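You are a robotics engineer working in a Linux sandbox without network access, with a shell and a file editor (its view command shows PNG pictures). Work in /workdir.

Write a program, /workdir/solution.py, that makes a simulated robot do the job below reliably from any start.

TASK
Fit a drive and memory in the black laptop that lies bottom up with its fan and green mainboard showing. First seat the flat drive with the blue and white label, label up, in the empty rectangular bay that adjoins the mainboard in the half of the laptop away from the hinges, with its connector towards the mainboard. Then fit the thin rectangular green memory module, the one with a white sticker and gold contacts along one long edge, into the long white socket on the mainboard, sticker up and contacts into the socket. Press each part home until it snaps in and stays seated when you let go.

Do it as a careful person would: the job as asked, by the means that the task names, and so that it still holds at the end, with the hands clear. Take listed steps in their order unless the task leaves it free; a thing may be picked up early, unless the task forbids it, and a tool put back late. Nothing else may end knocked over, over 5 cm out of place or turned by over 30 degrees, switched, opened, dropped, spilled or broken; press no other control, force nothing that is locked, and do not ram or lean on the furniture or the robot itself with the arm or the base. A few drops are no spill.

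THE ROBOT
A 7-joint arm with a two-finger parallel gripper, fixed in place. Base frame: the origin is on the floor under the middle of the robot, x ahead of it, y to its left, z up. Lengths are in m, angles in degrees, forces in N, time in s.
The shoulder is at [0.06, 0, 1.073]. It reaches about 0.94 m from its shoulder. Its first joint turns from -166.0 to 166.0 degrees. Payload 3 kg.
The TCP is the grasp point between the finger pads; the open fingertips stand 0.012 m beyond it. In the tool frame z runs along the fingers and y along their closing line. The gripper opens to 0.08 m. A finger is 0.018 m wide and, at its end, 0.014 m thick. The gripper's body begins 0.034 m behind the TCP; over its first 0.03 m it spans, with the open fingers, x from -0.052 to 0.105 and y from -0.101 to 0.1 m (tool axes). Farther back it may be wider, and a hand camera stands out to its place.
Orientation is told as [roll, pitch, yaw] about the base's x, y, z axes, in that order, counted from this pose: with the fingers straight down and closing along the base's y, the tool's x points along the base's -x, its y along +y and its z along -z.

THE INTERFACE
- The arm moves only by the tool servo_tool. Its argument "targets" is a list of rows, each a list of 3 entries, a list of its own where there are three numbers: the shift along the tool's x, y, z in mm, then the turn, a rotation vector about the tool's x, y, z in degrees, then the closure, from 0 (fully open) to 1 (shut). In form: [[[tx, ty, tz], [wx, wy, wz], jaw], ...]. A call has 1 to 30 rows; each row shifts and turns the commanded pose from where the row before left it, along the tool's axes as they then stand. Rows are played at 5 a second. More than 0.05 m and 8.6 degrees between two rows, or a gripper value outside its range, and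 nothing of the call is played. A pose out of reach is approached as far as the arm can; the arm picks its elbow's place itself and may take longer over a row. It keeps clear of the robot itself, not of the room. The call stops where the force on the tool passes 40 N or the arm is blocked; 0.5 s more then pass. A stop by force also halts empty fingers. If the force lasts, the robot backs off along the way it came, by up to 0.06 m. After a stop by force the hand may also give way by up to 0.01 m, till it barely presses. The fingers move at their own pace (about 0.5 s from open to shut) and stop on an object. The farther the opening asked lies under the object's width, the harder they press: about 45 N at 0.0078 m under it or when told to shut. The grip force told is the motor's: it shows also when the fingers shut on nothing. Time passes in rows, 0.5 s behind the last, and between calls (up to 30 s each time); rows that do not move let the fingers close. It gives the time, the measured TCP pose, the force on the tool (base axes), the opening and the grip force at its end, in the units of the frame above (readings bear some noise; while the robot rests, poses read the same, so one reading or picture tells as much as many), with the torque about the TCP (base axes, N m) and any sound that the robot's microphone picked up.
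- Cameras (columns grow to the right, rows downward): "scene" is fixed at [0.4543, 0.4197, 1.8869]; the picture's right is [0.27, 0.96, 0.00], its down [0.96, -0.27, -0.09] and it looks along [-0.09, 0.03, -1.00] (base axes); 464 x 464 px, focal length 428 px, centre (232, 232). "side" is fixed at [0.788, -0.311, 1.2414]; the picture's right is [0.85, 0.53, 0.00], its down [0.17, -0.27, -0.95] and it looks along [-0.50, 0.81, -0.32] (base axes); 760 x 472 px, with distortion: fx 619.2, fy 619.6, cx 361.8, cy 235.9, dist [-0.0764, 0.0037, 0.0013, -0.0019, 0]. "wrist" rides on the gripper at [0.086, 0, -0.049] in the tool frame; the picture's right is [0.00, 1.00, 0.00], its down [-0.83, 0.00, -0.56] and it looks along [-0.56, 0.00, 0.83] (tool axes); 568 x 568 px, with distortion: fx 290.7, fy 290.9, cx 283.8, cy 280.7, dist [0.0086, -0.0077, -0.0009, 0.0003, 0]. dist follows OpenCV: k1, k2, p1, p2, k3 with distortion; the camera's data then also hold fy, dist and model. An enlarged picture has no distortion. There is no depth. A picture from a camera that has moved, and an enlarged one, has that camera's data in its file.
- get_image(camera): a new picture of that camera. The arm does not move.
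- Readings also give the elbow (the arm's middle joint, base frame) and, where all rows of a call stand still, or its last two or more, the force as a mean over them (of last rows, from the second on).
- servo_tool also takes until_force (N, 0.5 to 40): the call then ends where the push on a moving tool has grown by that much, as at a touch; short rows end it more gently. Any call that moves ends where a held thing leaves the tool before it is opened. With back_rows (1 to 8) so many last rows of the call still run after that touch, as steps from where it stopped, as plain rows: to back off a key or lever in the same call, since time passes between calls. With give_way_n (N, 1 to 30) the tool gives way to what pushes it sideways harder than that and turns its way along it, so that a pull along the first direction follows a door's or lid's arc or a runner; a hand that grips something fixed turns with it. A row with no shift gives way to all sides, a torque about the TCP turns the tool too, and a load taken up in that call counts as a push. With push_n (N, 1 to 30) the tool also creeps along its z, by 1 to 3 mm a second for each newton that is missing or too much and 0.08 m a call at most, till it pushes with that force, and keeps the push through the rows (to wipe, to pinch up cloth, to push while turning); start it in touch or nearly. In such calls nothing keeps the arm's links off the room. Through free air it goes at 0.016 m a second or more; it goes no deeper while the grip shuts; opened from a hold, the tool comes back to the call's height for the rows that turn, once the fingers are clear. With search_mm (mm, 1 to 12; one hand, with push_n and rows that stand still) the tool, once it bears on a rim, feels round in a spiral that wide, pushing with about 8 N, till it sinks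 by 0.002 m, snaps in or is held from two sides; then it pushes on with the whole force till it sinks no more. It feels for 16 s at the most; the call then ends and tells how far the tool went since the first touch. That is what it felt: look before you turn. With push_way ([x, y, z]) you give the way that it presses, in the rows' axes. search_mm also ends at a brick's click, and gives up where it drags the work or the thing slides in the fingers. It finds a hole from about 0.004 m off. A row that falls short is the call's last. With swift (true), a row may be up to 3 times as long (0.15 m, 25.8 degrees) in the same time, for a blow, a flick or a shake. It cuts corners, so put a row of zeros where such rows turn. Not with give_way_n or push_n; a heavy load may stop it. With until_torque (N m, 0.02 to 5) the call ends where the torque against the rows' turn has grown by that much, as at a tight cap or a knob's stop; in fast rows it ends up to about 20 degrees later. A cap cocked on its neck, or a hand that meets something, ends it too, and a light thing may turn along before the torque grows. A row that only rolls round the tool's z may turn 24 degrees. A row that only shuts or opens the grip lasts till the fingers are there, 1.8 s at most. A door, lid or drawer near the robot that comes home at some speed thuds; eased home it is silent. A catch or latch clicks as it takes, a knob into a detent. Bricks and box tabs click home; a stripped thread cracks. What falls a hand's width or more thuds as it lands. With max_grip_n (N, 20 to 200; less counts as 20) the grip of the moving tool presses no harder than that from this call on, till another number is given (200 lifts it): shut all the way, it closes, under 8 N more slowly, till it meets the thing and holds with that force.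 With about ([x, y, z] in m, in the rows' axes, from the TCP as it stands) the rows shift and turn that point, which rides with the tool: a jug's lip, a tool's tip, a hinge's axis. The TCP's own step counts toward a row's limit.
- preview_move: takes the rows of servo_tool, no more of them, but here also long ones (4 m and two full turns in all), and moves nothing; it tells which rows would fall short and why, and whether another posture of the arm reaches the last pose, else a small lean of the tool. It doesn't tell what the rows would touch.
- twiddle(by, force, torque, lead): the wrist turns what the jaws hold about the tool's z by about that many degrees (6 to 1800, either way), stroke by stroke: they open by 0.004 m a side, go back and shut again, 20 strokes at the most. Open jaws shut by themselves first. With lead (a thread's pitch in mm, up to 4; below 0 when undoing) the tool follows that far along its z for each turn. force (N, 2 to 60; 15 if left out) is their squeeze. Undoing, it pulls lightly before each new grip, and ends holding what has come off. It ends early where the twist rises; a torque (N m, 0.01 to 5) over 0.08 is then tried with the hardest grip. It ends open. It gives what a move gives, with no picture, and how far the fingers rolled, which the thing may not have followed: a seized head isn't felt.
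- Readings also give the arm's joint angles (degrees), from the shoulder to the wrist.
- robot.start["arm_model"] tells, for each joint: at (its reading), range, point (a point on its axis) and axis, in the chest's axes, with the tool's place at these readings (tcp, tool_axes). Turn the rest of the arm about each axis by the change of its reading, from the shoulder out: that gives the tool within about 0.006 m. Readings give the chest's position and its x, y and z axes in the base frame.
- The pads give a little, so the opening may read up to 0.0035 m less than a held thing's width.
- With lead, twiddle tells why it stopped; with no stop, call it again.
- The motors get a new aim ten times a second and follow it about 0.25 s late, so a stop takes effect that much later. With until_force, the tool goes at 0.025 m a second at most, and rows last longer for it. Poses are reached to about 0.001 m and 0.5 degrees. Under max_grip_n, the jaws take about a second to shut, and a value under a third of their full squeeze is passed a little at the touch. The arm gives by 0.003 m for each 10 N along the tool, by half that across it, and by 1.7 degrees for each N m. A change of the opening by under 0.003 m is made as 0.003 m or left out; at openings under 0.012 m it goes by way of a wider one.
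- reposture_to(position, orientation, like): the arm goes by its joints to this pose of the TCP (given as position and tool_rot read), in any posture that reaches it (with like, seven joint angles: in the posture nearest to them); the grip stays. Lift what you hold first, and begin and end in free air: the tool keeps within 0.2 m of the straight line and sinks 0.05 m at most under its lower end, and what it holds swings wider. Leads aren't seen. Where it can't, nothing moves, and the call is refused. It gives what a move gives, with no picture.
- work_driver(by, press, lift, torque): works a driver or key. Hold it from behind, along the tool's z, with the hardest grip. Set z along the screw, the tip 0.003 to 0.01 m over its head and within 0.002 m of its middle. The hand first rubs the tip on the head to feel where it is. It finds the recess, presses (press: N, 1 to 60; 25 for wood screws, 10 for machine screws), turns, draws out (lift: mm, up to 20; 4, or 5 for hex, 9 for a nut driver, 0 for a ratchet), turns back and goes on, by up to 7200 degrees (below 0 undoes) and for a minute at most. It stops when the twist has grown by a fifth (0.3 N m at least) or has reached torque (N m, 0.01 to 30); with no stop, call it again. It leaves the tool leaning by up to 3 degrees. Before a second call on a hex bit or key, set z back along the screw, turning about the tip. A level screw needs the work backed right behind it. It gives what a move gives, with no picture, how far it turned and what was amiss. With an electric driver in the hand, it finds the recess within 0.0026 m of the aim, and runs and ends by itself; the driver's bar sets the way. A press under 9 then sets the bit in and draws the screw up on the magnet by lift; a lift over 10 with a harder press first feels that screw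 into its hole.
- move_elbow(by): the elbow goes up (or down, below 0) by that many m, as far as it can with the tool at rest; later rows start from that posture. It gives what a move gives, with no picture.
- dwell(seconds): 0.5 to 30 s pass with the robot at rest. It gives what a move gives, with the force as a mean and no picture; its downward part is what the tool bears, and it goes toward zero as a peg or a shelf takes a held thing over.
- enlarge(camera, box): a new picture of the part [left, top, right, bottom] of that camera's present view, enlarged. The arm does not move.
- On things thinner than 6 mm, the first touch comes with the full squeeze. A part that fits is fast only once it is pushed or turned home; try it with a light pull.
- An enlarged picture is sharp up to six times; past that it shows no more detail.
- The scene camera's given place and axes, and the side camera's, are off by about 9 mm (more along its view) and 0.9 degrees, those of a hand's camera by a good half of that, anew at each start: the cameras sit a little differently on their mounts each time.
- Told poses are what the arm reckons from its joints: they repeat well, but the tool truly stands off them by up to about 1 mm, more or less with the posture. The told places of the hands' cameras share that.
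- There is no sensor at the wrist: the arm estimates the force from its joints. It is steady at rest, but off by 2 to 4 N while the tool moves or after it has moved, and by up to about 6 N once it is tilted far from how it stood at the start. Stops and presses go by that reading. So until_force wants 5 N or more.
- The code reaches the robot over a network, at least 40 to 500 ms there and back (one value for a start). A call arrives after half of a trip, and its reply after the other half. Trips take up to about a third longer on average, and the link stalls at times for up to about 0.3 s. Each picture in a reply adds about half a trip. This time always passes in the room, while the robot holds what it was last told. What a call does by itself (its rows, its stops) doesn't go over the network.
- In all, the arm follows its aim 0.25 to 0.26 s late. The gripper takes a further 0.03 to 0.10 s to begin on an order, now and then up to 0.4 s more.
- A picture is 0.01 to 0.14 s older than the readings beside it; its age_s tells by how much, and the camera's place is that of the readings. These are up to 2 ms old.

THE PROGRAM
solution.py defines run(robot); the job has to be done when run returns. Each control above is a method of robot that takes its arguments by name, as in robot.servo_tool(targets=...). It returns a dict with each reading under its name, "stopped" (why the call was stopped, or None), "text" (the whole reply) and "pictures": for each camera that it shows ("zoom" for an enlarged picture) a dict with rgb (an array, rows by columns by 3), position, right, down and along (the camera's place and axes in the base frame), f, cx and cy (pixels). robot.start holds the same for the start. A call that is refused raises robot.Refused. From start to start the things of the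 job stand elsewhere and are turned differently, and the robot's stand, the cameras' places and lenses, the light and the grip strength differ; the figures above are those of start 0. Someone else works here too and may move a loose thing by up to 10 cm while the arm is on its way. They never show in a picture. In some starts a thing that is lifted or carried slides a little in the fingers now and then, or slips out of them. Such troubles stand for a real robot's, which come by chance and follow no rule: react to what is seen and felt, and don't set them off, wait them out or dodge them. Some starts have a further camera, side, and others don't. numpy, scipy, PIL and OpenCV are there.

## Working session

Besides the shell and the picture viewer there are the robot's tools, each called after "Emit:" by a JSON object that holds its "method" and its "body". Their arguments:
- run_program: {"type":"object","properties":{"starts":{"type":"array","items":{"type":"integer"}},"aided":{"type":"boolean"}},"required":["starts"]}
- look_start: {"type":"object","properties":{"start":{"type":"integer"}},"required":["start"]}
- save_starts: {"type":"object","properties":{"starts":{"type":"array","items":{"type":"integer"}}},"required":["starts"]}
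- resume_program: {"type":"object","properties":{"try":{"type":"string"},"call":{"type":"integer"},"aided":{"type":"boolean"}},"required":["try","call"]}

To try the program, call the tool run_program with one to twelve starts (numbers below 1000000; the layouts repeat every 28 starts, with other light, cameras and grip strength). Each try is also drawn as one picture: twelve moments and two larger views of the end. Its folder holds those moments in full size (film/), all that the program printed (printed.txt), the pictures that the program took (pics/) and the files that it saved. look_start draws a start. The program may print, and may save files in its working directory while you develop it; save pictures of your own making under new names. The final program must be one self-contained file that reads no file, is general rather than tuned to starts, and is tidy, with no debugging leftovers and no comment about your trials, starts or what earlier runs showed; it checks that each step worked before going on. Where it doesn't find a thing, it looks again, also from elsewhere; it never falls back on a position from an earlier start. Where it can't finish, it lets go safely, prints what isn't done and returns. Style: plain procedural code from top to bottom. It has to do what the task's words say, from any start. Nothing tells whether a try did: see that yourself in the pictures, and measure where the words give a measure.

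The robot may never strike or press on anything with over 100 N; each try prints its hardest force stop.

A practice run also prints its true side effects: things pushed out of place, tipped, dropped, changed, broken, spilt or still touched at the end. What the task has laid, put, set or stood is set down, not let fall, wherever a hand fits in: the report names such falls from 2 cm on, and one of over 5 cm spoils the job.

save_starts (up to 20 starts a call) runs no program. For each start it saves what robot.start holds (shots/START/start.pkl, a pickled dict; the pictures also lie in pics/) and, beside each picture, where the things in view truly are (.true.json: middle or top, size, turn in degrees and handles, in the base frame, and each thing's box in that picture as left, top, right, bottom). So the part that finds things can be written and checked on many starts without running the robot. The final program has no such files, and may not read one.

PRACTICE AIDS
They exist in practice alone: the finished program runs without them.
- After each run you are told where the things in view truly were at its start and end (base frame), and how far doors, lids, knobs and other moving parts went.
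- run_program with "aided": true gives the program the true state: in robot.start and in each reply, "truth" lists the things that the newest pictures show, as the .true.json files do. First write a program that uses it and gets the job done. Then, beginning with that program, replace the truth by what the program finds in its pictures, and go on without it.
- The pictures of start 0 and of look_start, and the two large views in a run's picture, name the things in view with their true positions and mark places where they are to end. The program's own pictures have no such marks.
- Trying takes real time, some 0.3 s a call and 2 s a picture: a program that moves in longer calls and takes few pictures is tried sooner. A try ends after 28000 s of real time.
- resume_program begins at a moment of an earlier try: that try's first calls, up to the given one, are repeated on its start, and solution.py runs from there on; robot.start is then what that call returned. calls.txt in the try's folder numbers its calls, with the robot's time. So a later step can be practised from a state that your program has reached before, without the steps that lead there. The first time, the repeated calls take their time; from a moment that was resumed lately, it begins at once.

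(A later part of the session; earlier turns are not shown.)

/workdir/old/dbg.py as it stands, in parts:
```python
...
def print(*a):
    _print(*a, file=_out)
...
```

Emit:
{"method": "run_program", "body": {"starts": [142,143,144,145,146,147,148,149,150,151,152,153]}}

```text
start 142: the program ran to its end; ended at 173 s after 97 calls; force stops 0; side effects: none; picture: runs/041_start142/film.png
truly, at the start (base frame, m): opened laptop middle [0.563, 0.506, 0.814], turned 52.0 degrees; 480 GB drive middle [0.255, 0.566, 0.803], turned -45.0 degrees; clock battery middle [0.421, 0.409, 0.819], turned 52.0 degrees; 8 GB memory module middle [0.424, 0.354, 0.801], turned -45.0 degrees
truly, at the end (base frame, m): opened laptop middle [0.563, 0.506, 0.814], turned 52.0 degrees; 480 GB drive middle [0.593, 0.577, 0.815], turned 52.0 degrees; grey aerial lead middle [0.621, 0.589, 0.811]; black aerial lead middle [0.624, 0.584, 0.811]; laptop lid middle [0.556, 0.512, 0.803], turned to -0.0 degrees (shut 0.0, open 135.0); 8 GB memory module middle [0.502, 0.508, 0.816], turned 52.0 degrees; cooling fan middle [0.52, 0.398, 0.814], turned to -0.0 degrees (shut 0.0, open 360.0); small screw middle [0.5, 0.735, 0.802], turned 85.0 degrees; usb board middle [0.444, 0.692, 0.803], turned 174.0 degrees; power jack board middle [0.58, 0.774, 0.803], turned -113.0 degrees; clock battery middle [0.421, 0.409, 0.819], turned 52.0 degrees; small screw middle [0.479, 0.818, 0.802], turned 125.0 degrees; small screw middle [0.434, 0.806, 0.802], turned 15.0 degrees; wireless card middle [0.75, 0.328, 0.801], turned -33.0 degrees; small mainboard plug middle [0.858, 0.69, 0.801], turned -13.0 degrees; wide mainboard plug middle [0.886, 0.682, 0.801], turned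 -29.0 degrees
truly, parts that move: laptop lid turns from 0 (shut) to 135 (open) degrees: -0 at the start, -0 to -0 on the way, -0 at the end; cooling fan turns from 0 (shut) to 360 (open) degrees: -0 at the start, -0 to -0 on the way, -0 at the end
Done: the drive and the memory module have snapped in and stay seated.

start 143: the program ran to its end; ended at 178 s after 95 calls; force stops 0; side effects: none; picture: runs/041_start143/film.png
truly, at the start (base frame, m): opened laptop middle [0.512, 0.477, 0.814], turned 148.0 degrees; 480 GB drive middle [0.184, 0.566, 0.803], turned -45.0 degrees; 8 GB memory module middle [0.354, 0.354, 0.801], turned -45.0 degrees; grey aerial lead middle [0.423, 0.526, 0.811]; black aerial lead middle [0.428, 0.53, 0.811]; usb board middle [0.373, 0.692, 0.803], turned 174.0 degrees; laptop lid middle [0.507, 0.469, 0.803], turned to -0.0 degrees (shut 0.0, open 135.0)
truly, at the end (base frame, m): opened laptop middle [0.512, 0.477, 0.814], turned 148.0 degrees; 480 GB drive middle [0.439, 0.499, 0.815], turned 148.0 degrees; black aerial lead middle [0.428, 0.53, 0.811]; grey aerial lead middle [0.423, 0.526, 0.811]; laptop lid middle [0.507, 0.469, 0.803], turned to -0.0 degrees (shut 0.0, open 135.0); 8 GB memory module middle [0.516, 0.416, 0.816], turned 148.0 degrees; cooling fan middle [0.624, 0.445, 0.814], turned to -0.0 degrees (shut 0.0, open 360.0); usb board middle [0.373, 0.692, 0.803], turned 174.0 degrees; small screw middle [0.429, 0.735, 0.802], turned 85.0 degrees; clock battery middle [0.623, 0.345, 0.819], turned 148.0 degrees; power jack board middle [0.509, 0.774, 0.803], turned -113.0 degrees; small screw middle [0.409, 0.792, 0.802], turned 155.0 degrees; wireless card middle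 [0.679, 0.328, 0.801], turned -33.0 degrees; small screw middle [0.363, 0.806, 0.802], turned 15.0 degrees; small screw middle [0.408, 0.818, 0.802], turned 125.0 degrees; small screw middle [0.364, 0.824, 0.802], turned 95.0 degrees
truly, parts that move: laptop lid turns from 0 (shut) to 135 (open) degrees: -0 at the start, -0 to -0 on the way, -0 at the end; cooling fan turns from 0 (shut) to 360 (open) degrees: -0 at the start, -0 to -0 on the way, -0 at the end; right top drawer slides from 0 (shut) to 340 (open) mm: 0 at the start, 0 to 0 on the way, 0 at the end
Done: the drive and the memory module have snapped in and stay seated.

start 144: the program ran to its end; ended at 183 s after 93 calls; force stops 0; side effects: none; picture: runs/041_start144/film.png
truly, at the start (base frame, m): opened laptop middle [0.506, 0.565, 0.814], turned 139.0 degrees; 8 GB memory module middle [0.354, 0.424, 0.801], turned -45.0 degrees; 480 GB drive middle [0.184, 0.636, 0.803], turned -45.0 degrees; grey aerial lead middle [0.426, 0.628, 0.811]; black aerial lead middle [0.431, 0.63, 0.811]; laptop lid middle [0.5, 0.559, 0.803], turned to -0.0 degrees (shut 0.0, open 135.0)
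truly, at the end (base frame, m): opened laptop middle [0.506, 0.565, 0.814], turned 139.0 degrees; 480 GB drive middle [0.437, 0.599, 0.815], turned 139.0 degrees; black aerial lead middle [0.431, 0.63, 0.811]; grey aerial lead middle [0.426, 0.628, 0.811]; laptop lid middle [0.5, 0.559, 0.803], turned to -0.0 degrees (shut 0.0, open 135.0); 8 GB memory module middle [0.501, 0.505, 0.816], turned 139.0 degrees; usb board middle [0.373, 0.763, 0.803], turned 174.0 degrees; cooling fan middle [0.611, 0.517, 0.814], turned to 0.0 degrees (shut 0.0, open 360.0); small screw middle [0.429, 0.806, 0.802], turned 85.0 degrees; power jack board middle [0.509, 0.845, 0.803], turned -113.0 degrees; clock battery middle [0.595, 0.418, 0.819], turned 139.0 degrees; small screw middle [0.409, 0.863, 0.802], turned 155.0 degrees; small screw middle [0.363, 0.876, 0.802], turned 15.0 degrees; small screw middle [0.408, 0.889, 0.802], turned 125.0 degrees; small screw middle [0.364, 0.895, 0.802], turned 95.0 degrees; small screw middle [0.331, 0.9, 0.802], turned 65.0 degrees
truly, parts that move: laptop lid turns from 0 (shut) to 135 (open) degrees: -0 at the start, -0 to -0 on the way, -0 at the end; cooling fan turns from 0 (shut) to 360 (open) degrees: -0 at the start, -0 to -0 on the way, 0 at the end; right top drawer slides from 0 (shut) to 340 (open) mm: 0 at the start, 0 to 0 on the way, 0 at the end
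Done: the drive and the memory module have snapped in and stay seated.

start 145: the program ran to its end; ended at 201 s after 95 calls; force stops 0; side effects: none; picture: runs/041_start145/film.png
truly, at the start (base frame, m): opened laptop middle [0.573, 0.456, 0.814], turned -46.0 degrees; 480 GB drive middle [0.184, 0.495, 0.803], turned -45.0 degrees; usb board middle [0.373, 0.622, 0.803], turned 174.0 degrees; cooling fan middle [0.471, 0.512, 0.814], turned to -0.0 degrees (shut 0.0, open 360.0); 8 GB memory module middle [0.353, 0.283, 0.801], turned -45.0 degrees; clock battery middle [0.495, 0.609, 0.819], turned -46.0 degrees; clock battery lead middle [0.523, 0.598, 0.818]; power jack board middle [0.509, 0.704, 0.803], turned -113.0 degrees
truly, at the end (base frame, m): opened laptop middle [0.573, 0.456, 0.814], turned -46.0 degrees; 480 GB drive middle [0.639, 0.417, 0.815], turned -46.0 degrees; grey aerial lead middle [0.647, 0.387, 0.811]; black aerial lead middle [0.642, 0.385, 0.811]; laptop lid middle [0.579, 0.462, 0.803], turned to -0.0 degrees (shut 0.0, open 135.0); 8 GB memory module middle [0.582, 0.516, 0.816], turned -46.0 degrees; wireless card middle [0.679, 0.258, 0.801], turned -33.0 degrees; cooling fan middle [0.471, 0.512, 0.814], turned to 0.0 degrees (shut 0.0, open 360.0); clock battery lead middle [0.523, 0.598, 0.818]; small mainboard plug middle [0.787, 0.62, 0.801], turned -13.0 degrees; clock battery middle [0.495, 0.609, 0.819], turned -46.0 degrees; wide mainboard plug middle [0.816, 0.612, 0.801], turned -29.0 degrees; red tester screwdriver middle [0.84, 0.292, 0.811], turned -78.0 degrees; brown cloth-wrapped lead middle [0.871, 0.568, 0.802]; small jack board plug middle [0.902, 0.523, 0.801],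 turned -45.0 degrees; black power lead middle [0.862, 0.6, 0.802]
truly, parts that move: cooling fan turns from 0 (shut) to 360 (open) degrees: -0 at the start, -0 to -0 on the way, 0 at the end; laptop lid turns from 0 (shut) to 135 (open) degrees: -0 at the start, -0 to -0 on the way, -0 at the end; right top drawer slides from 0 (shut) to 340 (open) mm: 0 at the start, 0 to 0 on the way, 0 at the end
Done: the drive and the memory module have snapped in and stay seated.

start 146: the program ran to its end; ended at 273 s after 133 calls; force stops 0; side effects: none; picture: runs/041_start146/film.png
truly, at the start (base frame, m): opened laptop middle [0.536, 0.626, 0.814], turned -146.0 degrees; 480 GB drive middle [0.184, 0.636, 0.803], turned -45.0 degrees
truly, at the end (base frame, m): opened laptop middle [0.536, 0.627, 0.814], turned -146.0 degrees; 480 GB drive middle [0.486, 0.568, 0.815], turned -146.0 degrees; black aerial lead middle [0.454, 0.571, 0.811]; grey aerial lead middle [0.455, 0.565, 0.811]; laptop lid middle [0.541, 0.62, 0.803], turned to -0.0 degrees (shut 0.0, open 135.0); 8 GB memory module middle [0.593, 0.606, 0.816], turned -146.0 degrees; cooling fan middle [0.61, 0.717, 0.814], turned to -0.0 degrees (shut 0.0, open 360.0); clock battery plug middle [0.681, 0.633, 0.816], turned -146.0 degrees; clock battery lead middle [0.685, 0.65, 0.818]; clock battery middle [0.701, 0.676, 0.819], turned -146.0 degrees; usb board middle [0.373, 0.763, 0.803], turned 174.0 degrees; small screw middle [0.429, 0.806, 0.802], turned 85.0 degrees; power jack board middle [0.509, 0.845, 0.803], turned -113.0 degrees; wireless card middle [0.679, 0.399, 0.801], turned -33.0 degrees; small screw middle [0.409, 0.863, 0.802], turned 155.0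 degrees; small screw middle [0.408, 0.889, 0.802], turned 125.0 degrees
truly, parts that move: laptop lid turns from 0 (shut) to 135 (open) degrees: -0 at the start, -0 to -0 on the way, -0 at the end; cooling fan turns from 0 (shut) to 360 (open) degrees: -0 at the start, -0 to -0 on the way, -0 at the end; middle top drawer slides from 0 (shut) to 340 (open) mm: 0 at the start, 0 to 0 on the way, 0 at the end; middle second drawer slides from 0 (shut) to 340 (open) mm: 0 at the start, 0 to 0 on the way, 0 at the end; right top drawer slides from 0 (shut) to 340 (open) mm: 0 at the start, 0 to 0 on the way, 0 at the end
Done: the drive and the memory module have snapped in and stay seated.

start 147: the program ran to its end; ended at 170 s after 93 calls; force stops 0; side effects: none; picture: runs/041_start147/film.png
truly, at the start (base frame, m): opened laptop middle [0.393, 0.42, 0.814], turned -67.0 degrees; black aerial lead middle [0.432, 0.329, 0.811]; grey aerial lead middle [0.438, 0.329, 0.811]; 8 GB memory module middle [0.283, 0.354, 0.801], turned -45.0 degrees; laptop lid middle [0.401, 0.424, 0.803], turned to -0.0 degrees (shut 0.0, open 135.0); wireless card middle [0.608, 0.328, 0.801], turned -33.0 degrees; cooling fan middle [0.319, 0.51, 0.814], turned to -0.0 degrees (shut 0.0, open 360.0); clock battery middle [0.376, 0.591, 0.819], turned -67.0 degrees; red tester screwdriver middle [0.769, 0.363, 0.811], turned -78.0 degrees
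truly, at the end (base frame, m): opened laptop middle [0.393, 0.42, 0.814], turned -67.0 degrees; 480 GB drive middle [0.441, 0.36, 0.815], turned -67.0 degrees; grey aerial lead middle [0.438, 0.329, 0.811]; black aerial lead middle [0.432, 0.329, 0.811]; laptop lid middle [0.401, 0.423, 0.803], turned to -0.0 degrees (shut 0.0, open 135.0); 8 GB memory module middle [0.424, 0.472, 0.816], turned -67.0 degrees; wireless card middle [0.608, 0.328, 0.801], turned -33.0 degrees; clock battery plug middle [0.414, 0.564, 0.816], turned -67.0 degrees; cooling fan middle [0.319, 0.51, 0.814], turned to 0.0 degrees (shut 0.0, open 360.0); clock battery lead middle [0.399, 0.571, 0.818]; clock battery middle [0.376, 0.591, 0.819], turned -67.0 degrees; red tester screwdriver middle [0.769, 0.363, 0.811], turned -78.0 degrees; usb board middle [0.302, 0.692, 0.803], turned 174.0 degrees; power jack board middle [0.438, 0.774, 0.803], turned -113.0 degrees; grey precision screwdriver middle [0.847, 0.366, 0.809], turned 60.0 degrees; small mainboard plug middle [0.716, 0.691, 0.801], turned -13.0 degrees
truly, parts that move: laptop lid turns from 0 (shut) to 135 (open) degrees: -0 at the start, -0 to -0 on the way, -0 at the end; cooling fan turns from 0 (shut) to 360 (open) degrees: -0 at the start, -0 to -0 on the way, 0 at the end; right top drawer slides from 0 (shut) to 340 (open) mm: 0 at the start, 0 to 0 on the way, 0 at the end
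Done: the drive and the memory module have snapped in and stay seated.

start 148: the program ran to its end; ended at 189 s after 100 calls; force stops 0; side effects: none; picture: runs/041_start148/film.png
truly, at the start (base frame, m): opened laptop middle [0.534, 0.5, 0.814], turned 33.0 degrees; 8 GB memory module middle [0.318, 0.389, 0.801], turned -45.0 degrees; cooling fan middle [0.458, 0.412, 0.814], turned to -0.0 degrees (shut 0.0, open 360.0); clock battery middle [0.368, 0.454, 0.819], turned 33.0 degrees; wireless card middle [0.643, 0.364, 0.801], turned -33.0 degrees
truly, at the end (base frame, m): opened laptop middle [0.534, 0.5, 0.814], turned 33.0 degrees; 480 GB drive middle [0.585, 0.557, 0.815], turned 33.0 degrees; grey aerial lead middle [0.616, 0.56, 0.811]; black aerial lead middle [0.617, 0.554, 0.811]; laptop lid middle [0.529, 0.507, 0.803], turned to -0.0 degrees (shut 0.0, open 135.0); 8 GB memory module middle [0.477, 0.521, 0.816], turned 33.0 degrees; cooling fan middle [0.458, 0.412, 0.814], turned to -0.0 degrees (shut 0.0, open 360.0); wireless card middle [0.643, 0.364, 0.801], turned -33.0 degrees; clock battery middle [0.368, 0.454, 0.819], turned 33.0 degrees; wide mainboard plug middle [0.78, 0.718, 0.801], turned -29.0 degrees; brown cloth-wrapped lead middle [0.835, 0.674, 0.802]; power jack board middle [0.474, 0.81, 0.803], turned -113.0 degrees; black power lead middle [0.827, 0.706, 0.802]; small jack board plug middle [0.867, 0.629, 0.801], turned -45.0 degrees; red tester screwdriver middle [0.805, 0.398, 0.811], turned -78.0 degrees; usb board middle [0.338, 0.728, 0.803], turned 174.0 degrees
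truly, parts that move: cooling fan turns from 0 (shut) to 360 (open) degrees: -0 at the start, -0 to -0 on the way, -0 at the end; laptop lid turns from 0 (shut) to 135 (open) degrees: -0 at the start, -0 to -0 on the way, -0 at the end; right top drawer slides from 0 (shut) to 340 (open) mm: 0 at the start, 0 to 0 on the way, 0 at the end
Done: the drive and the memory module have snapped in and stay seated.

start 149: the program ran to its end; ended at 227 s after 118 calls; force stops 0; side effects: none; picture: runs/041_start149/film.png
truly, at the start (base frame, m): opened laptop middle [0.556, 0.564, 0.814], turned -167.0 degrees; 8 GB memory module middle [0.318, 0.389, 0.801], turned -45.0 degrees; wireless card middle [0.643, 0.364, 0.801], turned -33.0 degrees; grey aerial lead middle [0.459, 0.535, 0.811]; black aerial lead middle [0.46, 0.541, 0.811]; laptop lid middle [0.558, 0.556, 0.803], turned to -0.0 degrees (shut 0.0, open 135.0)
truly, at the end (base frame, m): opened laptop middle [0.556, 0.564, 0.814], turned -167.0 degrees; 480 GB drive middle [0.489, 0.527, 0.815], turned -167.0 degrees; black aerial lead middle [0.46, 0.541, 0.811]; grey aerial lead middle [0.459, 0.535, 0.811]; laptop lid middle [0.558, 0.556, 0.803], turned to -0.0 degrees (shut 0.0, open 135.0); 8 GB memory module middle [0.603, 0.525, 0.816], turned -167.0 degrees; cooling fan middle [0.657, 0.622, 0.814], turned to -0.0 degrees (shut 0.0, open 360.0); clock battery plug middle [0.694, 0.519, 0.816], turned -167.0 degrees; clock battery lead middle [0.704, 0.533, 0.818]; clock battery middle [0.728, 0.551, 0.819], turned -167.0 degrees; wireless card middle [0.643, 0.364, 0.801], turned -33.0 degrees; small screw middle [0.394, 0.771, 0.802], turned 85.0 degrees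; usb board middle [0.338, 0.728, 0.803], turned 174.0 degrees; power jack board middle [0.474, 0.81, 0.803], turned -113.0 degrees; small mainboard plug middle [0.752, 0.726, 0.801], turned -13.0 degrees; small screw middle [0.373, 0.828, 0.802], turned 155.0 degrees
truly, parts that move: laptop lid turns from 0 (shut) to 135 (open) degrees: -0 at the start, -0 to -0 on the way, -0 at the end; cooling fan turns from 0 (shut) to 360 (open) degrees: -0 at the start, -0 to -0 on the way, -0 at the end; right top drawer slides from 0 (shut) to 340 (open) mm: 0 at the start, 0 to 0 on the way, 0 at the end
Done: the drive and the memory module have snapped in and stay seated.

start 150: the program ran to its end; ended at 219 s after 112 calls; force stops 0; side effects: none; picture: runs/041_start150/film.png
truly, at the start (base frame, m): opened laptop middle [0.532, 0.402, 0.814], turned 50.0 degrees; 8 GB memory module middle [0.318, 0.318, 0.801], turned -45.0 degrees; 480 GB drive middle [0.148, 0.53, 0.803], turned -45.0 degrees; clock battery lead middle [0.395, 0.339, 0.818]; clock battery middle [0.386, 0.31, 0.819], turned 50.0 degrees; usb board middle [0.338, 0.657, 0.803], turned 174.0 degrees; cooling fan middle [0.485, 0.295, 0.814], turned to -0.0 degrees (shut 0.0, open 360.0); laptop lid middle [0.525, 0.407, 0.803], turned to -0.0 degrees (shut 0.0, open 135.0); grey aerial lead middle [0.593, 0.483, 0.811]; black aerial lead middle [0.596, 0.477, 0.811]; power jack board middle [0.474, 0.739, 0.803], turned -113.0 degrees
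truly, at the end (base frame, m): opened laptop middle [0.531, 0.402, 0.814], turned 50.0 degrees; 480 GB drive middle [0.564, 0.471, 0.815], turned 50.0 degrees; grey aerial lead middle [0.593, 0.483, 0.811]; black aerial lead middle [0.595, 0.477, 0.811]; laptop lid middle [0.525, 0.407, 0.803], turned to -0.0 degrees (shut 0.0, open 135.0); 8 GB memory module middle [0.471, 0.406, 0.816], turned 50.0 degrees; wireless card middle [0.643, 0.293, 0.801], turned -33.0 degrees; cooling fan middle [0.485, 0.295, 0.814], turned to -0.0 degrees (shut 0.0, open 360.0); wide mainboard plug middle [0.78, 0.647, 0.801], turned -29.0 degrees; clock battery middle [0.386, 0.31, 0.819], turned 50.0 degrees; power jack board middle [0.474, 0.739, 0.803], turned -113.0 degrees; brown cloth-wrapped lead middle [0.835, 0.603, 0.802]; black power lead middle [0.827, 0.635, 0.802]; small jack board plug middle [0.867, 0.558, 0.801], turned -45.0 degrees; red tester screwdriver middle [0.805, 0.327, 0.811], turned -78.0 degrees; usb board middle [0.338, 0.657, 0.803], turned 174.0 degrees
truly, parts that move: cooling fan turns from 0 (shut) to 360 (open) degrees: -0 at the start, -0 to -0 on the way, -0 at the end; laptop lid turns from 0 (shut) to 135 (open) degrees: -0 at the start, -0 to -0 on the way, -0 at the end; middle top drawer slides from 0 (shut) to 340 (open) mm: 0 at the start, 0 to 0 on the way, 0 at the end; middle second drawer slides from 0 (shut) to 340 (open) mm: 0 at the start, 0 to 0 on the way, 0 at the end; right top drawer slides from 0 (shut) to 340 (open) mm: 0 at the start, 0 to 0 on the way, 0 at the end
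Done: the drive and the memory module have snapped in and stay seated.

start 151: the program ran to its end; ended at 166 s after 92 calls; force stops 1, the hardest at 40 N; side effects: none; picture: runs/041_start151/film.png
truly, at the start (base frame, m): opened laptop middle [0.524, 0.526, 0.814], turned 45.0 degrees; 8 GB memory module middle [0.283, 0.354, 0.801], turned -45.0 degrees; clock battery middle [0.371, 0.446, 0.819], turned 45.0 degrees; cooling fan middle [0.468, 0.423, 0.814], turned to -0.0 degrees (shut 0.0, open 360.0); wireless card middle [0.608, 0.328, 0.801], turned -33.0 degrees; clock battery lead middle [0.382, 0.475, 0.818]
truly, at the end (base frame, m): opened laptop middle [0.524, 0.526, 0.814], turned 45.0 degrees; 480 GB drive middle [0.562, 0.593, 0.815], turned 45.0 degrees; grey aerial lead middle [0.592, 0.602, 0.811]; black aerial lead middle [0.594, 0.596, 0.811]; laptop lid middle [0.518, 0.532, 0.803], turned to -0.0 degrees (shut 0.0, open 135.0); 8 GB memory module middle [0.464, 0.535, 0.816], turned 45.0 degrees; cooling fan middle [0.468, 0.424, 0.814], turned to 0.0 degrees (shut 0.0, open 360.0); wide mainboard plug middle [0.745, 0.682, 0.801], turned -29.0 degrees; clock battery middle [0.371, 0.447, 0.819], turned 45.0 degrees; power jack board middle [0.438, 0.774, 0.803], turned -113.0 degrees; brown cloth-wrapped lead middle [0.8, 0.639, 0.802]; black power lead middle [0.791, 0.67, 0.802]; wireless card middle [0.608, 0.328, 0.801], turned -33.0 degrees; small jack board plug middle [0.832, 0.594, 0.801], turned -45.0 degrees; usb board middle [0.302, 0.692, 0.803], turned 174.0 degrees; wide usb board plug middle [0.852, 0.591, 0.801], turned -43.0 degrees
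truly, parts that move: cooling fan turns from 0 (shut) to 360 (open) degrees: -0 at the start, -0 to -0 on the way, 0 at the end; laptop lid turns from 0 (shut) to 135 (open) degrees: -0 at the start, -0 to -0 on the way, -0 at the end; old laptop lid turns from 0 (shut) to 130 (open) degrees: -0 at the start, -0 to -0 on the way, -0 at the end
Done: the drive and the memory module have snapped in and stay seated.

start 152: the program ran to its end; ended at 182 s after 95 calls; force stops 0; side effects: none; picture: runs/041_start152/film.png
truly, at the start (base frame, m): opened laptop middle [0.5, 0.491, 0.814], turned 28.0 degrees; cooling fan middle [0.417, 0.41, 0.814], turned to -0.0 degrees (shut 0.0, open 360.0); clock battery middle [0.331, 0.461, 0.819], turned 28.0 degrees; clock battery lead middle [0.35, 0.485, 0.818]; clock battery plug middle [0.355, 0.501, 0.816], turned 28.0 degrees; 8 GB memory module middle [0.318, 0.318, 0.801], turned -45.0 degrees; laptop lid middle [0.496, 0.499, 0.803], turned to -0.0 degrees (shut 0.0, open 135.0); black aerial lead middle [0.588, 0.537, 0.811]; grey aerial lead middle [0.587, 0.543, 0.811]; wireless card middle [0.643, 0.293, 0.801], turned -33.0 degrees; usb board middle [0.338, 0.657, 0.803], turned 174.0 degrees; 480 GB drive middle [0.148, 0.53, 0.803], turned -45.0 degrees; power jack board middle [0.474, 0.739, 0.803], turned -113.0 degrees
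truly, at the end (base frame, m): opened laptop middle [0.5, 0.492, 0.814], turned 28.0 degrees; 480 GB drive middle [0.556, 0.544, 0.815], turned 28.0 degrees; grey aerial lead middle [0.587, 0.543, 0.811]; black aerial lead middle [0.588, 0.537, 0.811]; laptop lid middle [0.496, 0.499, 0.803], turned to -0.0 degrees (shut 0.0, open 135.0); 8 GB memory module middle [0.445, 0.518, 0.816], turned 28.0 degrees; small mainboard plug middle [0.752, 0.655, 0.801], turned -13.0 degrees; power jack board middle [0.474, 0.739, 0.803], turned -113.0 degrees; cooling fan middle [0.417, 0.411, 0.814], turned to 0.0 degrees (shut 0.0, open 360.0); wide mainboard plug middle [0.78, 0.647, 0.801], turned -29.0 degrees; clock battery lead middle [0.35, 0.485, 0.818]; clock battery middle [0.331, 0.461, 0.819], turned 28.0 degrees; usb board middle [0.338, 0.657, 0.803], turned 174.0 degrees; black power lead middle [0.827, 0.635, 0.802]; brown cloth-wrapped lead middle [0.836, 0.603, 0.802]; wireless card middle [0.643, 0.293, 0.801], turned -33.0 degrees
truly, parts that move: cooling fan turns from 0 (shut) to 360 (open) degrees: -0 at the start, -0 to -0 on the way, 0 at the end; laptop lid turns from 0 (shut) to 135 (open) degrees: -0 at the start, -0 to -0 on the way, -0 at the end
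Done: the drive and the memory module have snapped in and stay seated.

start 153: the program ran to its end; ended at 230 s after 124 calls; force stops 0; side effects: none; picture: runs/041_start153/film.png
truly, at the start (base frame, m): opened laptop middle [0.535, 0.427, 0.814], turned -150.0 degrees; 8 GB memory module middle [0.354, 0.354, 0.801], turned -45.0 degrees; black aerial lead middle [0.449, 0.378, 0.811]; grey aerial lead middle [0.449, 0.372, 0.811]; laptop lid middle [0.539, 0.42, 0.803], turned to -0.0 degrees (shut 0.0, open 135.0); 480 GB drive middle [0.184, 0.566, 0.803], turned -45.0 degrees; cooling fan middle [0.615, 0.511, 0.814], turned to -0.0 degrees (shut 0.0, open 360.0); usb board middle [0.373, 0.692, 0.803], turned 174.0 degrees; wireless card middle [0.679, 0.328, 0.801], turned -33.0 degrees; clock battery middle [0.703, 0.463, 0.819], turned -150.0 degrees
truly, at the end (base frame, m): opened laptop middle [0.534, 0.427, 0.814], turned -150.0 degrees; 480 GB drive middle [0.48, 0.373, 0.815], turned -150.0 degrees; black aerial lead middle [0.449, 0.378, 0.811]; grey aerial lead middle [0.449, 0.372, 0.811]; laptop lid middle [0.539, 0.42, 0.803], turned to -0.0 degrees (shut 0.0, open 135.0); 8 GB memory module middle [0.59, 0.403, 0.816], turned -150.0 degrees; cooling fan middle [0.615, 0.511, 0.814], turned to 0.0 degrees (shut 0.0, open 360.0); clock battery plug middle [0.68, 0.423, 0.816], turned -150.0 degrees; clock battery lead middle [0.684, 0.439, 0.818]; wireless card middle [0.679, 0.328, 0.801], turned -33.0 degrees; clock battery middle [0.703, 0.463, 0.819], turned -150.0 degrees; usb board middle [0.373, 0.692, 0.803], turned 174.0 degrees; red tester screwdriver middle [0.84, 0.363, 0.811], turned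 -78.0 degrees; small screw middle [0.429, 0.735, 0.802], turned 85.0 degrees; power jack board middle [0.509, 0.774, 0.803], turned -113.0 degrees; middle top drawer middle [0.467, 0.658, 0.623], slid to 0.0 (shut 0.0, open 0.34)
truly, parts that move: laptop lid turns from 0 (shut) to 135 (open) degrees: -0 at the start, -0 to -0 on the way, -0 at the end; cooling fan turns from 0 (shut) to 360 (open) degrees: -0 at the start, -0 to -0 on the way, 0 at the end; right top drawer slides from 0 (shut) to 340 (open) mm: 0 at the start, 0 to 0 on the way, 0 at the end; middle top drawer slides from 0 (shut) to 340 (open) mm: 0 at the start, 0 to 0 on the way, 0 at the end
Done: the drive and the memory module have snapped in and stay seated.
```

```bash
cd /workdir && python3 - <<'E'
import cv2,glob,numpy as np,os
d={142:((.563,.506,52),(.593,.577,52),(.502,.508,52)),143:((.512,.477,148),(.439,.499,148),(.516,.416,148)),144:((.506,.565,139),(.437,.599,139),(.501,.505,139)),
145:((.573,.456,-46),(.639,.417,-46),(.582,.516,-46)),146:((.536,.627,-146),(.486,.568,-146),(.593,.606,-146)),147:((.393,.42,-67),(.441,.36,-67),(.424,.472,-67)),
148:((.534,.5,33),(.585,.557,33),(.477,.521,33)),149:((.556,.564,-167),(.489,.527,-167),(.603,.525,-167)),150:((.531,.402,50),(.564,.471,50),(.471,.406,50)),
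151:((.524,.526,45),(.562,.593,45),(.464,.535,45)),152:((.5,.492,28),(.556,.544,28),(.445,.518,28)),153:((.534,.427,-150),(.48,.373,-150),(.59,.403,-150))}
for s,(l,a,b) in d.items():
    o=[]
    for p in (a,b):
        z=complex(p[0]-l[0],p[1]-l[1])*np.exp(-1j*np.radians(l[2]))*1000
        o.append(f"({z.real:6.1f},{z.imag:5.1f},{p[2]-l[2]:+d})")
    L=[l.split() for l in open(f'runs/041_start{s}/calls.txt')]
    print(s,*o,''.join('E' if l[3]=='enlarge' else 'G' if l[3]=='get_image' else '.' for l in L if len(l)>3))
def sheet(fs,name,size,cols,label):
    ims=[]
    for f in fs:
        im=cv2.resize(cv2.imread(f),(size,size),interpolation=cv2.INTER_AREA)
        cv2.putText(im,label(f),(3,18),0,0.6,(0,255,255),2); ims.append(im)
    while len(ims)%cols: ims.append(np.zeros_like(ims[0]))
    cv2.imwrite(name,np.vstack([np.hstack(ims[i:i+cols]) for i in range(0,len(ims),cols)]))
Z=lambda s:sorted(glob.glob(f'runs/041_start{s}/pics/*zoom.png'))
for s in (146,149,150,153): sheet(Z(s)[5:],f'sheet041_{s}.png',220,7,lambda f:os.path.basename(f)[:3])
sheet([Z(s)[-2] for s in d],'ends041.png',390,4,lambda f:f[14:17])
E
cmp solution.py runs/041_start153/solution.py && echo same
```

```text
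142 (  74.4, 20.1,+0) ( -36.0, 49.3,+0) .E.E.E.E.E.E.E.......E.E.E..E........E...............E.E.E........E.E.E..E.....E.............E.E.
143 (  73.6, 20.0,+0) ( -35.7, 49.6,+0) .E.E.E.E.E.E.E.........E.E..E......E............E.E..E.........E.E.E..E....E...............E.E.
144 (  74.4, 19.6,+0) ( -35.6, 48.6,+0) .E.E.E.E.E.E.E.........E.E..E........E..............E.E.E........E.E..E....E.............E.E.
145 (  73.9, 20.4,+0) ( -36.9, 48.2,+0) .E.E.E.E.E.E.E........E.E.E..E......E..............E.E.E........E.E.E..E.....E.............E.E.
146 (  74.4, 21.0,+0) ( -35.5, 49.3,+0) .E.E.E.E.E.E.E...........E.E............E.E......E.E.....E.E.E..E........E..............E.E.E.........E.E.E..E....E..............E.E.
147 (  74.0, 20.7,+0) ( -35.8, 48.9,+0) .E.E.E.E.E.E.E........E.E.E..E........E............E.E.E........E.E.E..E....E............E.E.
148 (  73.8, 20.0,+0) ( -36.4, 48.7,+0) .E.E.E.E.E.E.E...........E.E.....E.E..E.....E..............E.E.E.......E.E.E..E....E............E.E.
149 (  73.6, 21.0,+0) ( -37.0, 48.6,+0) .E.E.E.E.E.E.E........E.E.E.E..E.....E.......E.E..E........E.E.E..E....E.................E..........E.............E.E.
150 (  74.1, 19.1,+0) ( -35.5, 48.5,+0) .E.E.E.E.E.E.E............E.E.......E.E.E.E.E..E........E..............E.E.E.......E.E.E..E.....E...........E.E.
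151 (  74.2, 20.5,+0) ( -36.1, 48.8,+0) .E.E.E.E.E.E.E.......E.E.E..E........E..........E.E.E........E.E..E........E............E.E.
152 (  73.9, 19.6,+0) ( -36.4, 48.8,+0) .E.E.E.E.E.E.E.......E.E..E........E..............E.E.E........E.E.E..E.......E............E.E.
153 (  73.8, 19.8,+0) ( -36.5, 48.8,+0) .E.E.E.E.E.E.E..........E.E...........E.E.......E.E..E.....E............E.E.E........E.E..E....E...........E............E.E.
same
```

View /workdir/ends041.png

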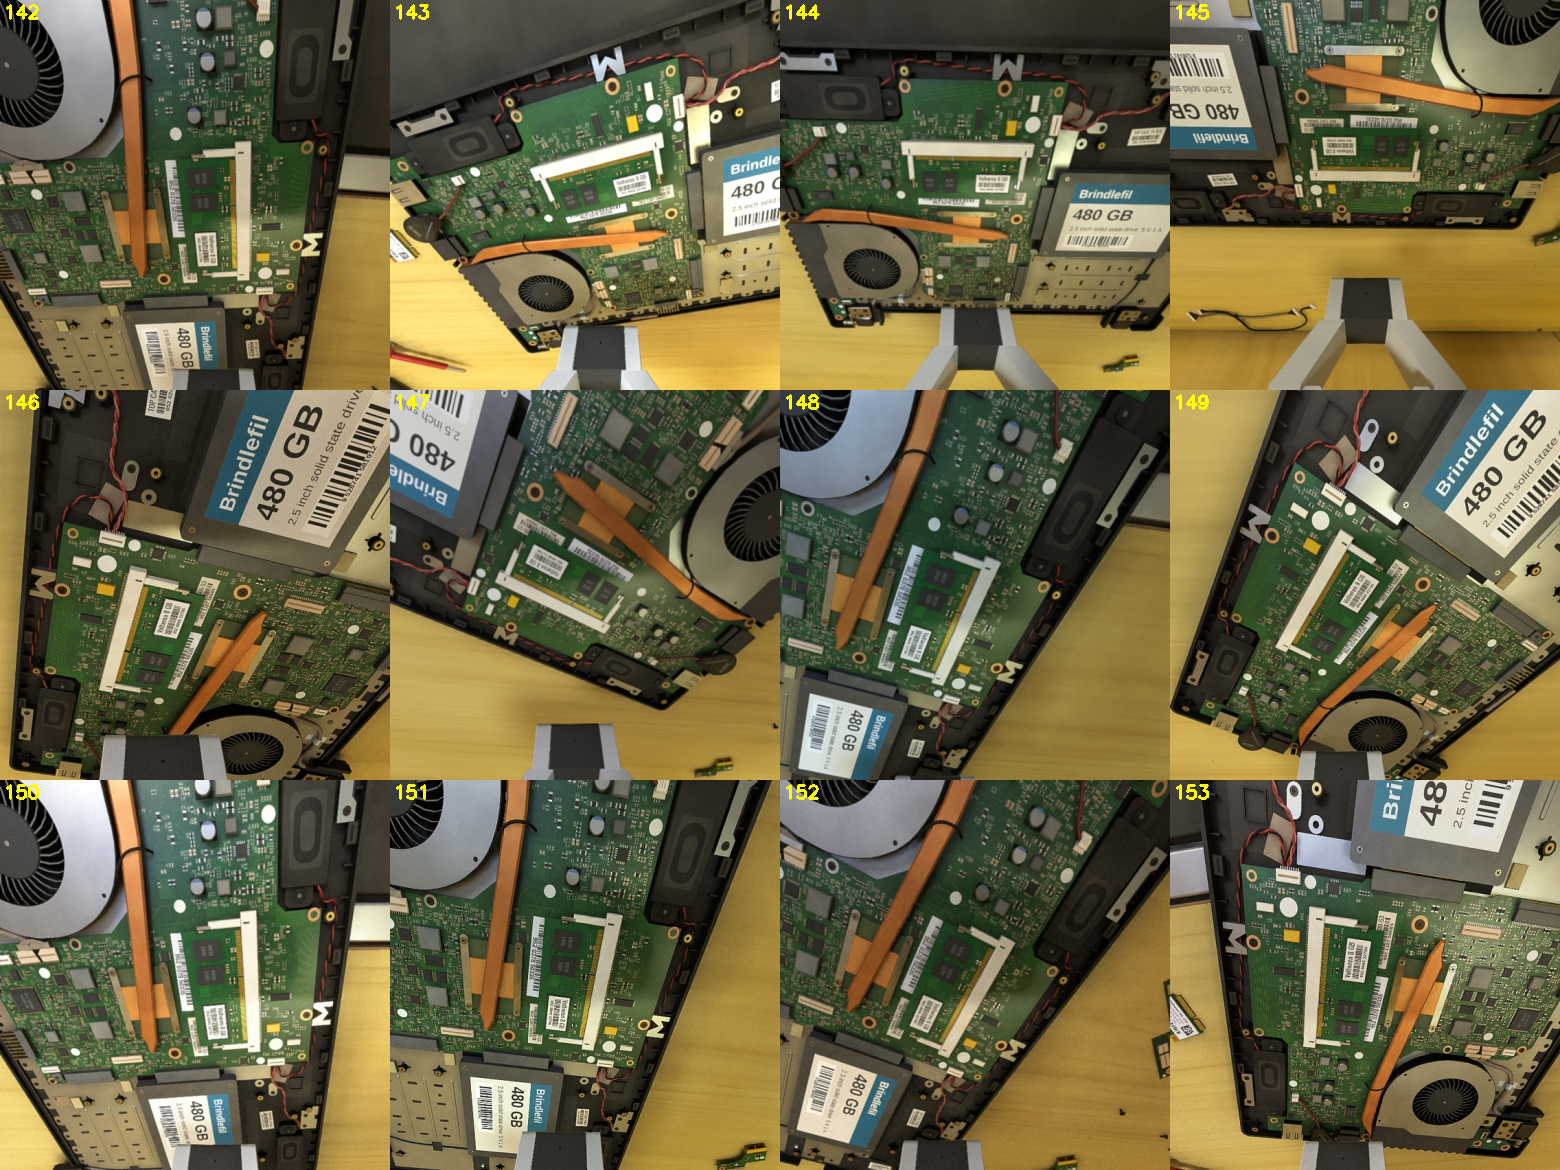

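View /workdir/sheet041_146.png

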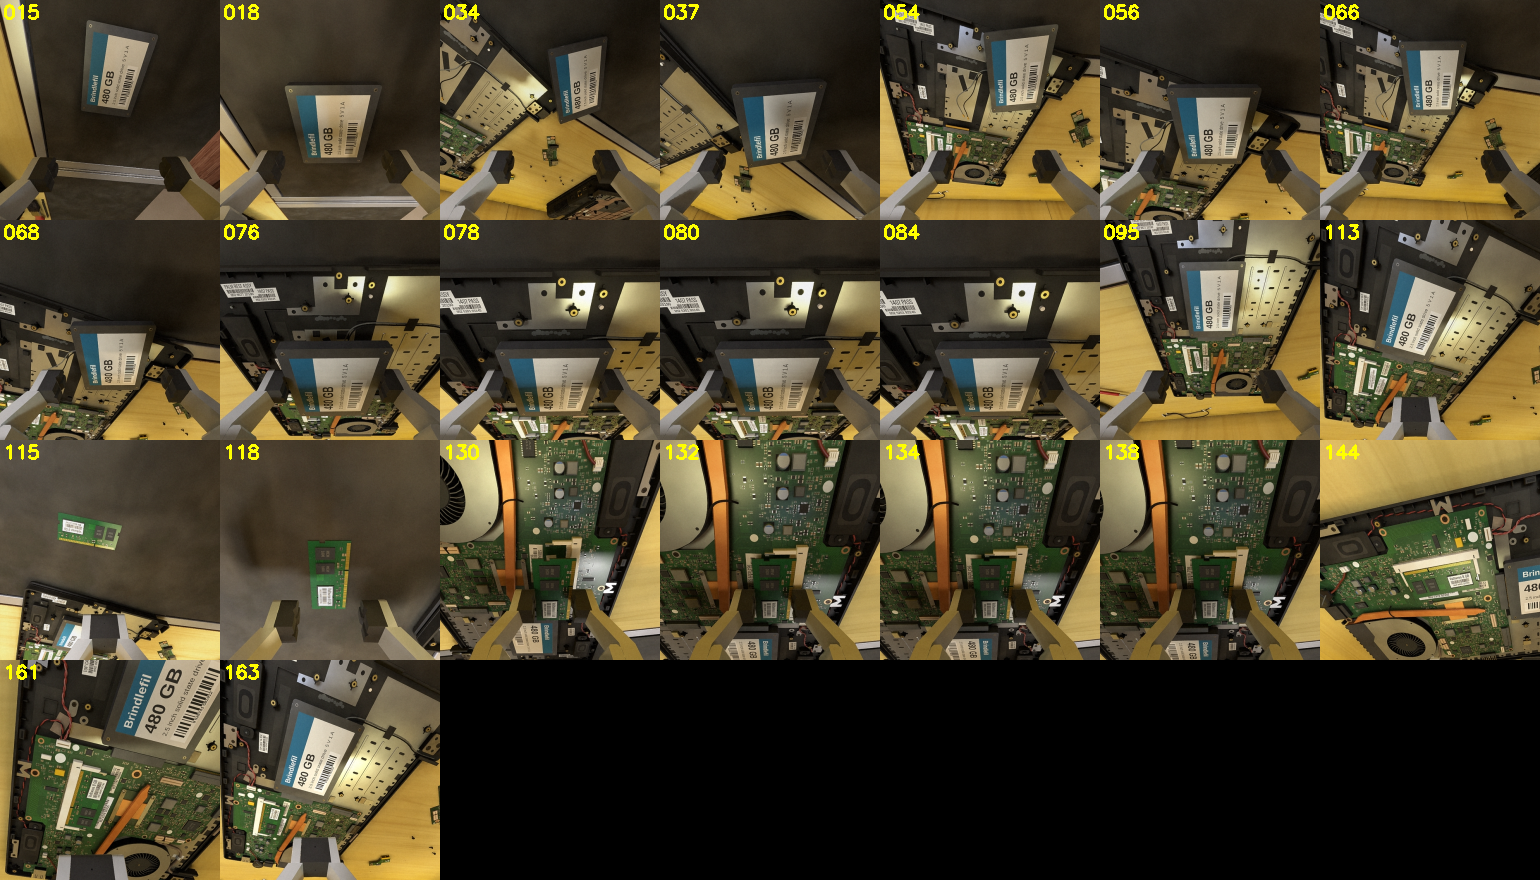

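View /workdir/sheet041_149.png

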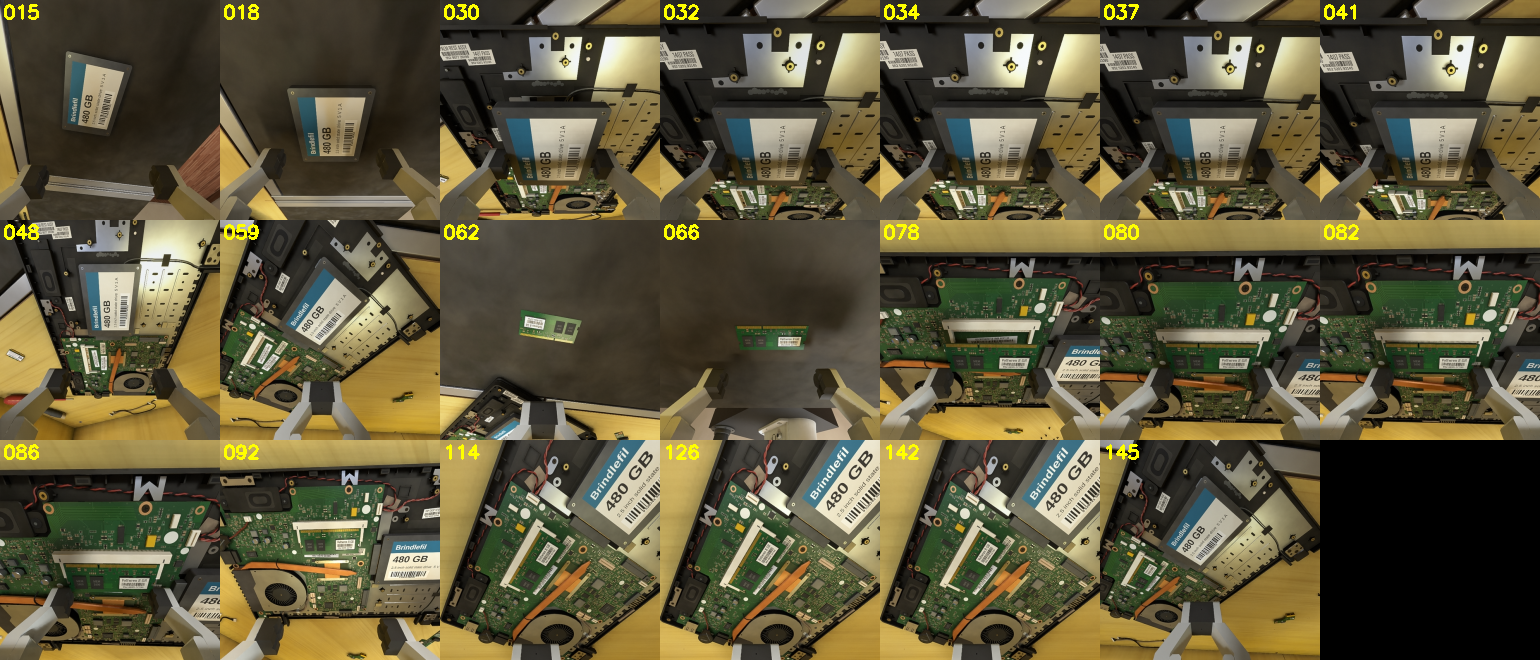

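View /workdir/sheet041_150.png

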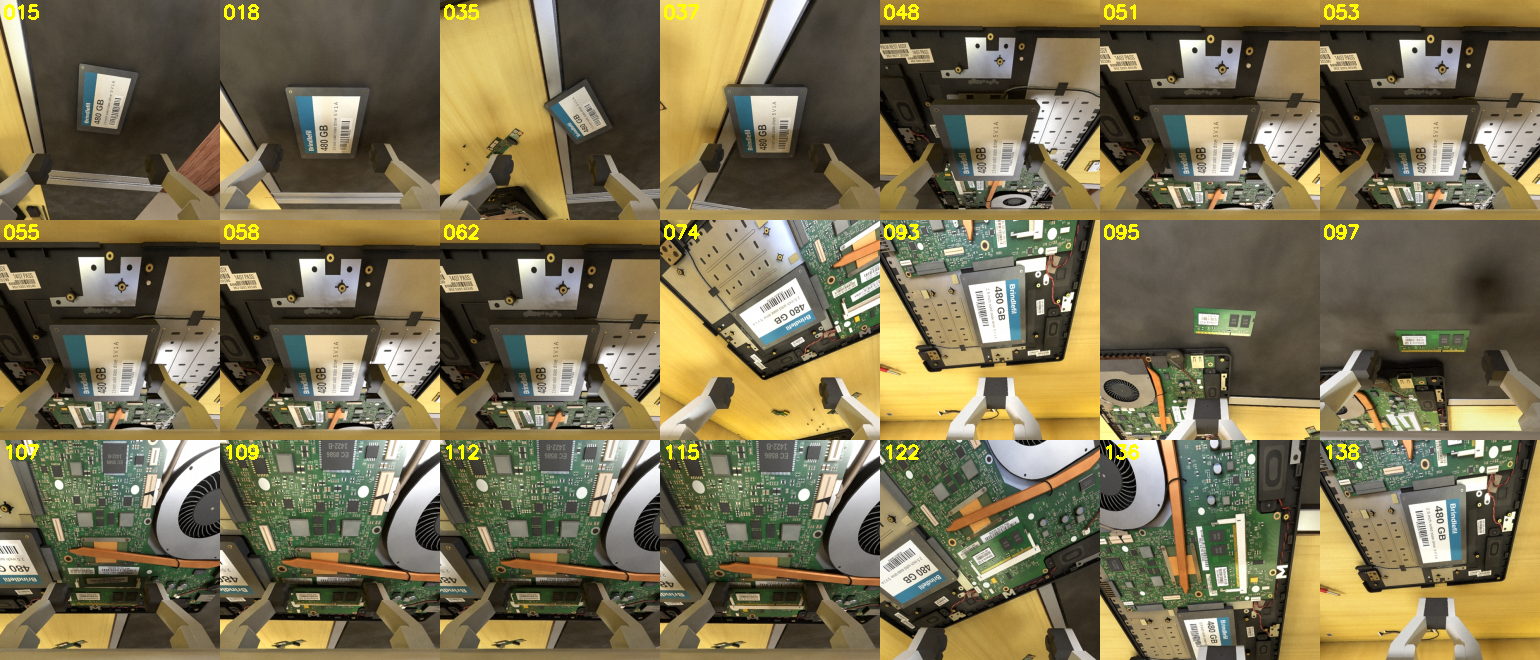

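View /workdir/sheet041_153.png

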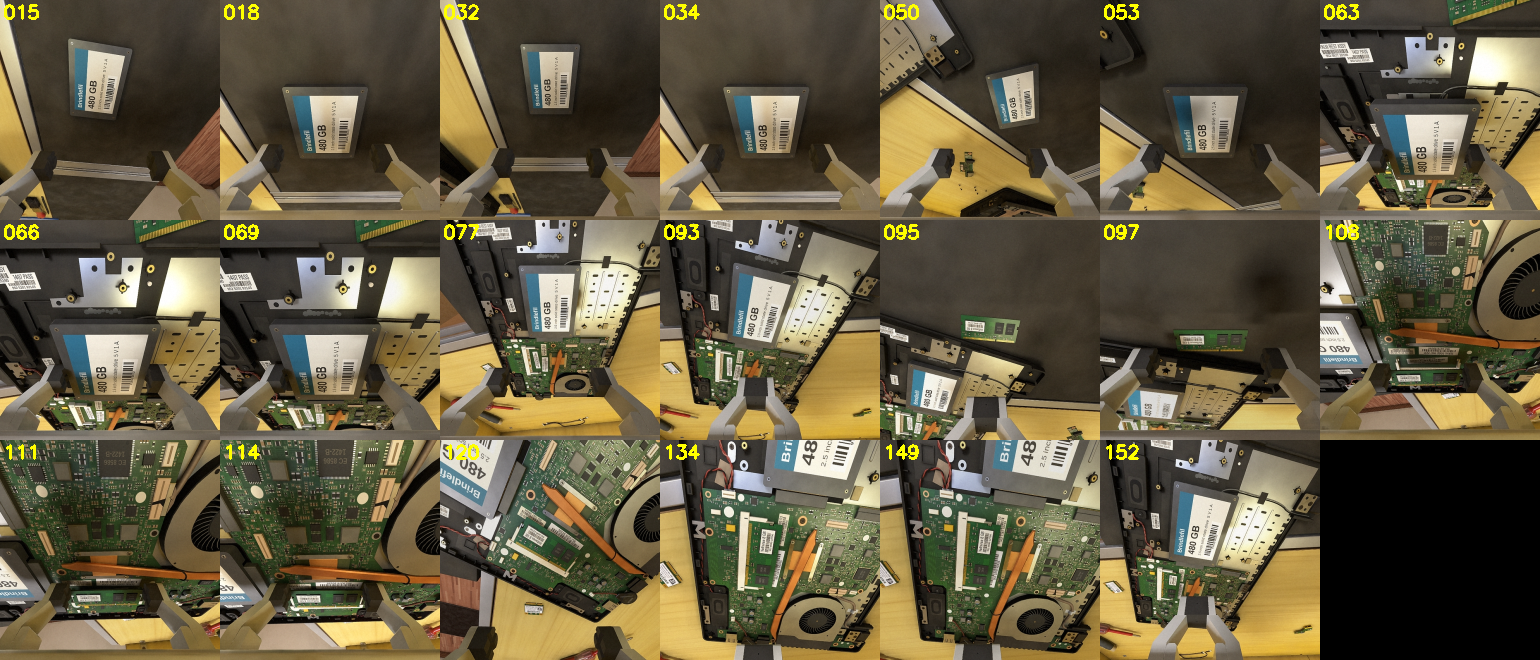

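```bash
cd /workdir && python3 - <<'E'
import cv2,glob,numpy as np
fs=sorted(glob.glob('runs/041_start148/pics/*zoom.png'))[5:11]
cv2.imwrite('sheet041_148.png',np.hstack([cv2.resize(cv2.imread(f),(240,240),interpolation=cv2.INTER_AREA) for f in fs]))
E
cmp solution.py runs/041_start148/solution.py && echo "final file is the tested one"; grep -cE "open\(|truth|imwrite|pickle" solution.py
```

```text
final file is the tested one
0
```

View /workdir/sheet041_148.png

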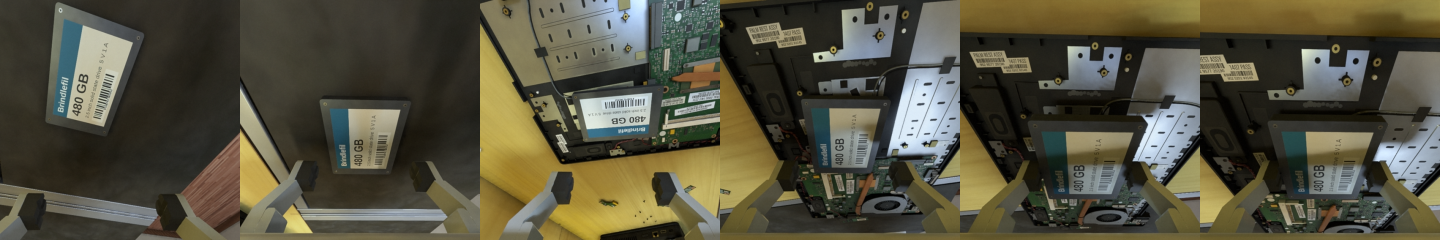

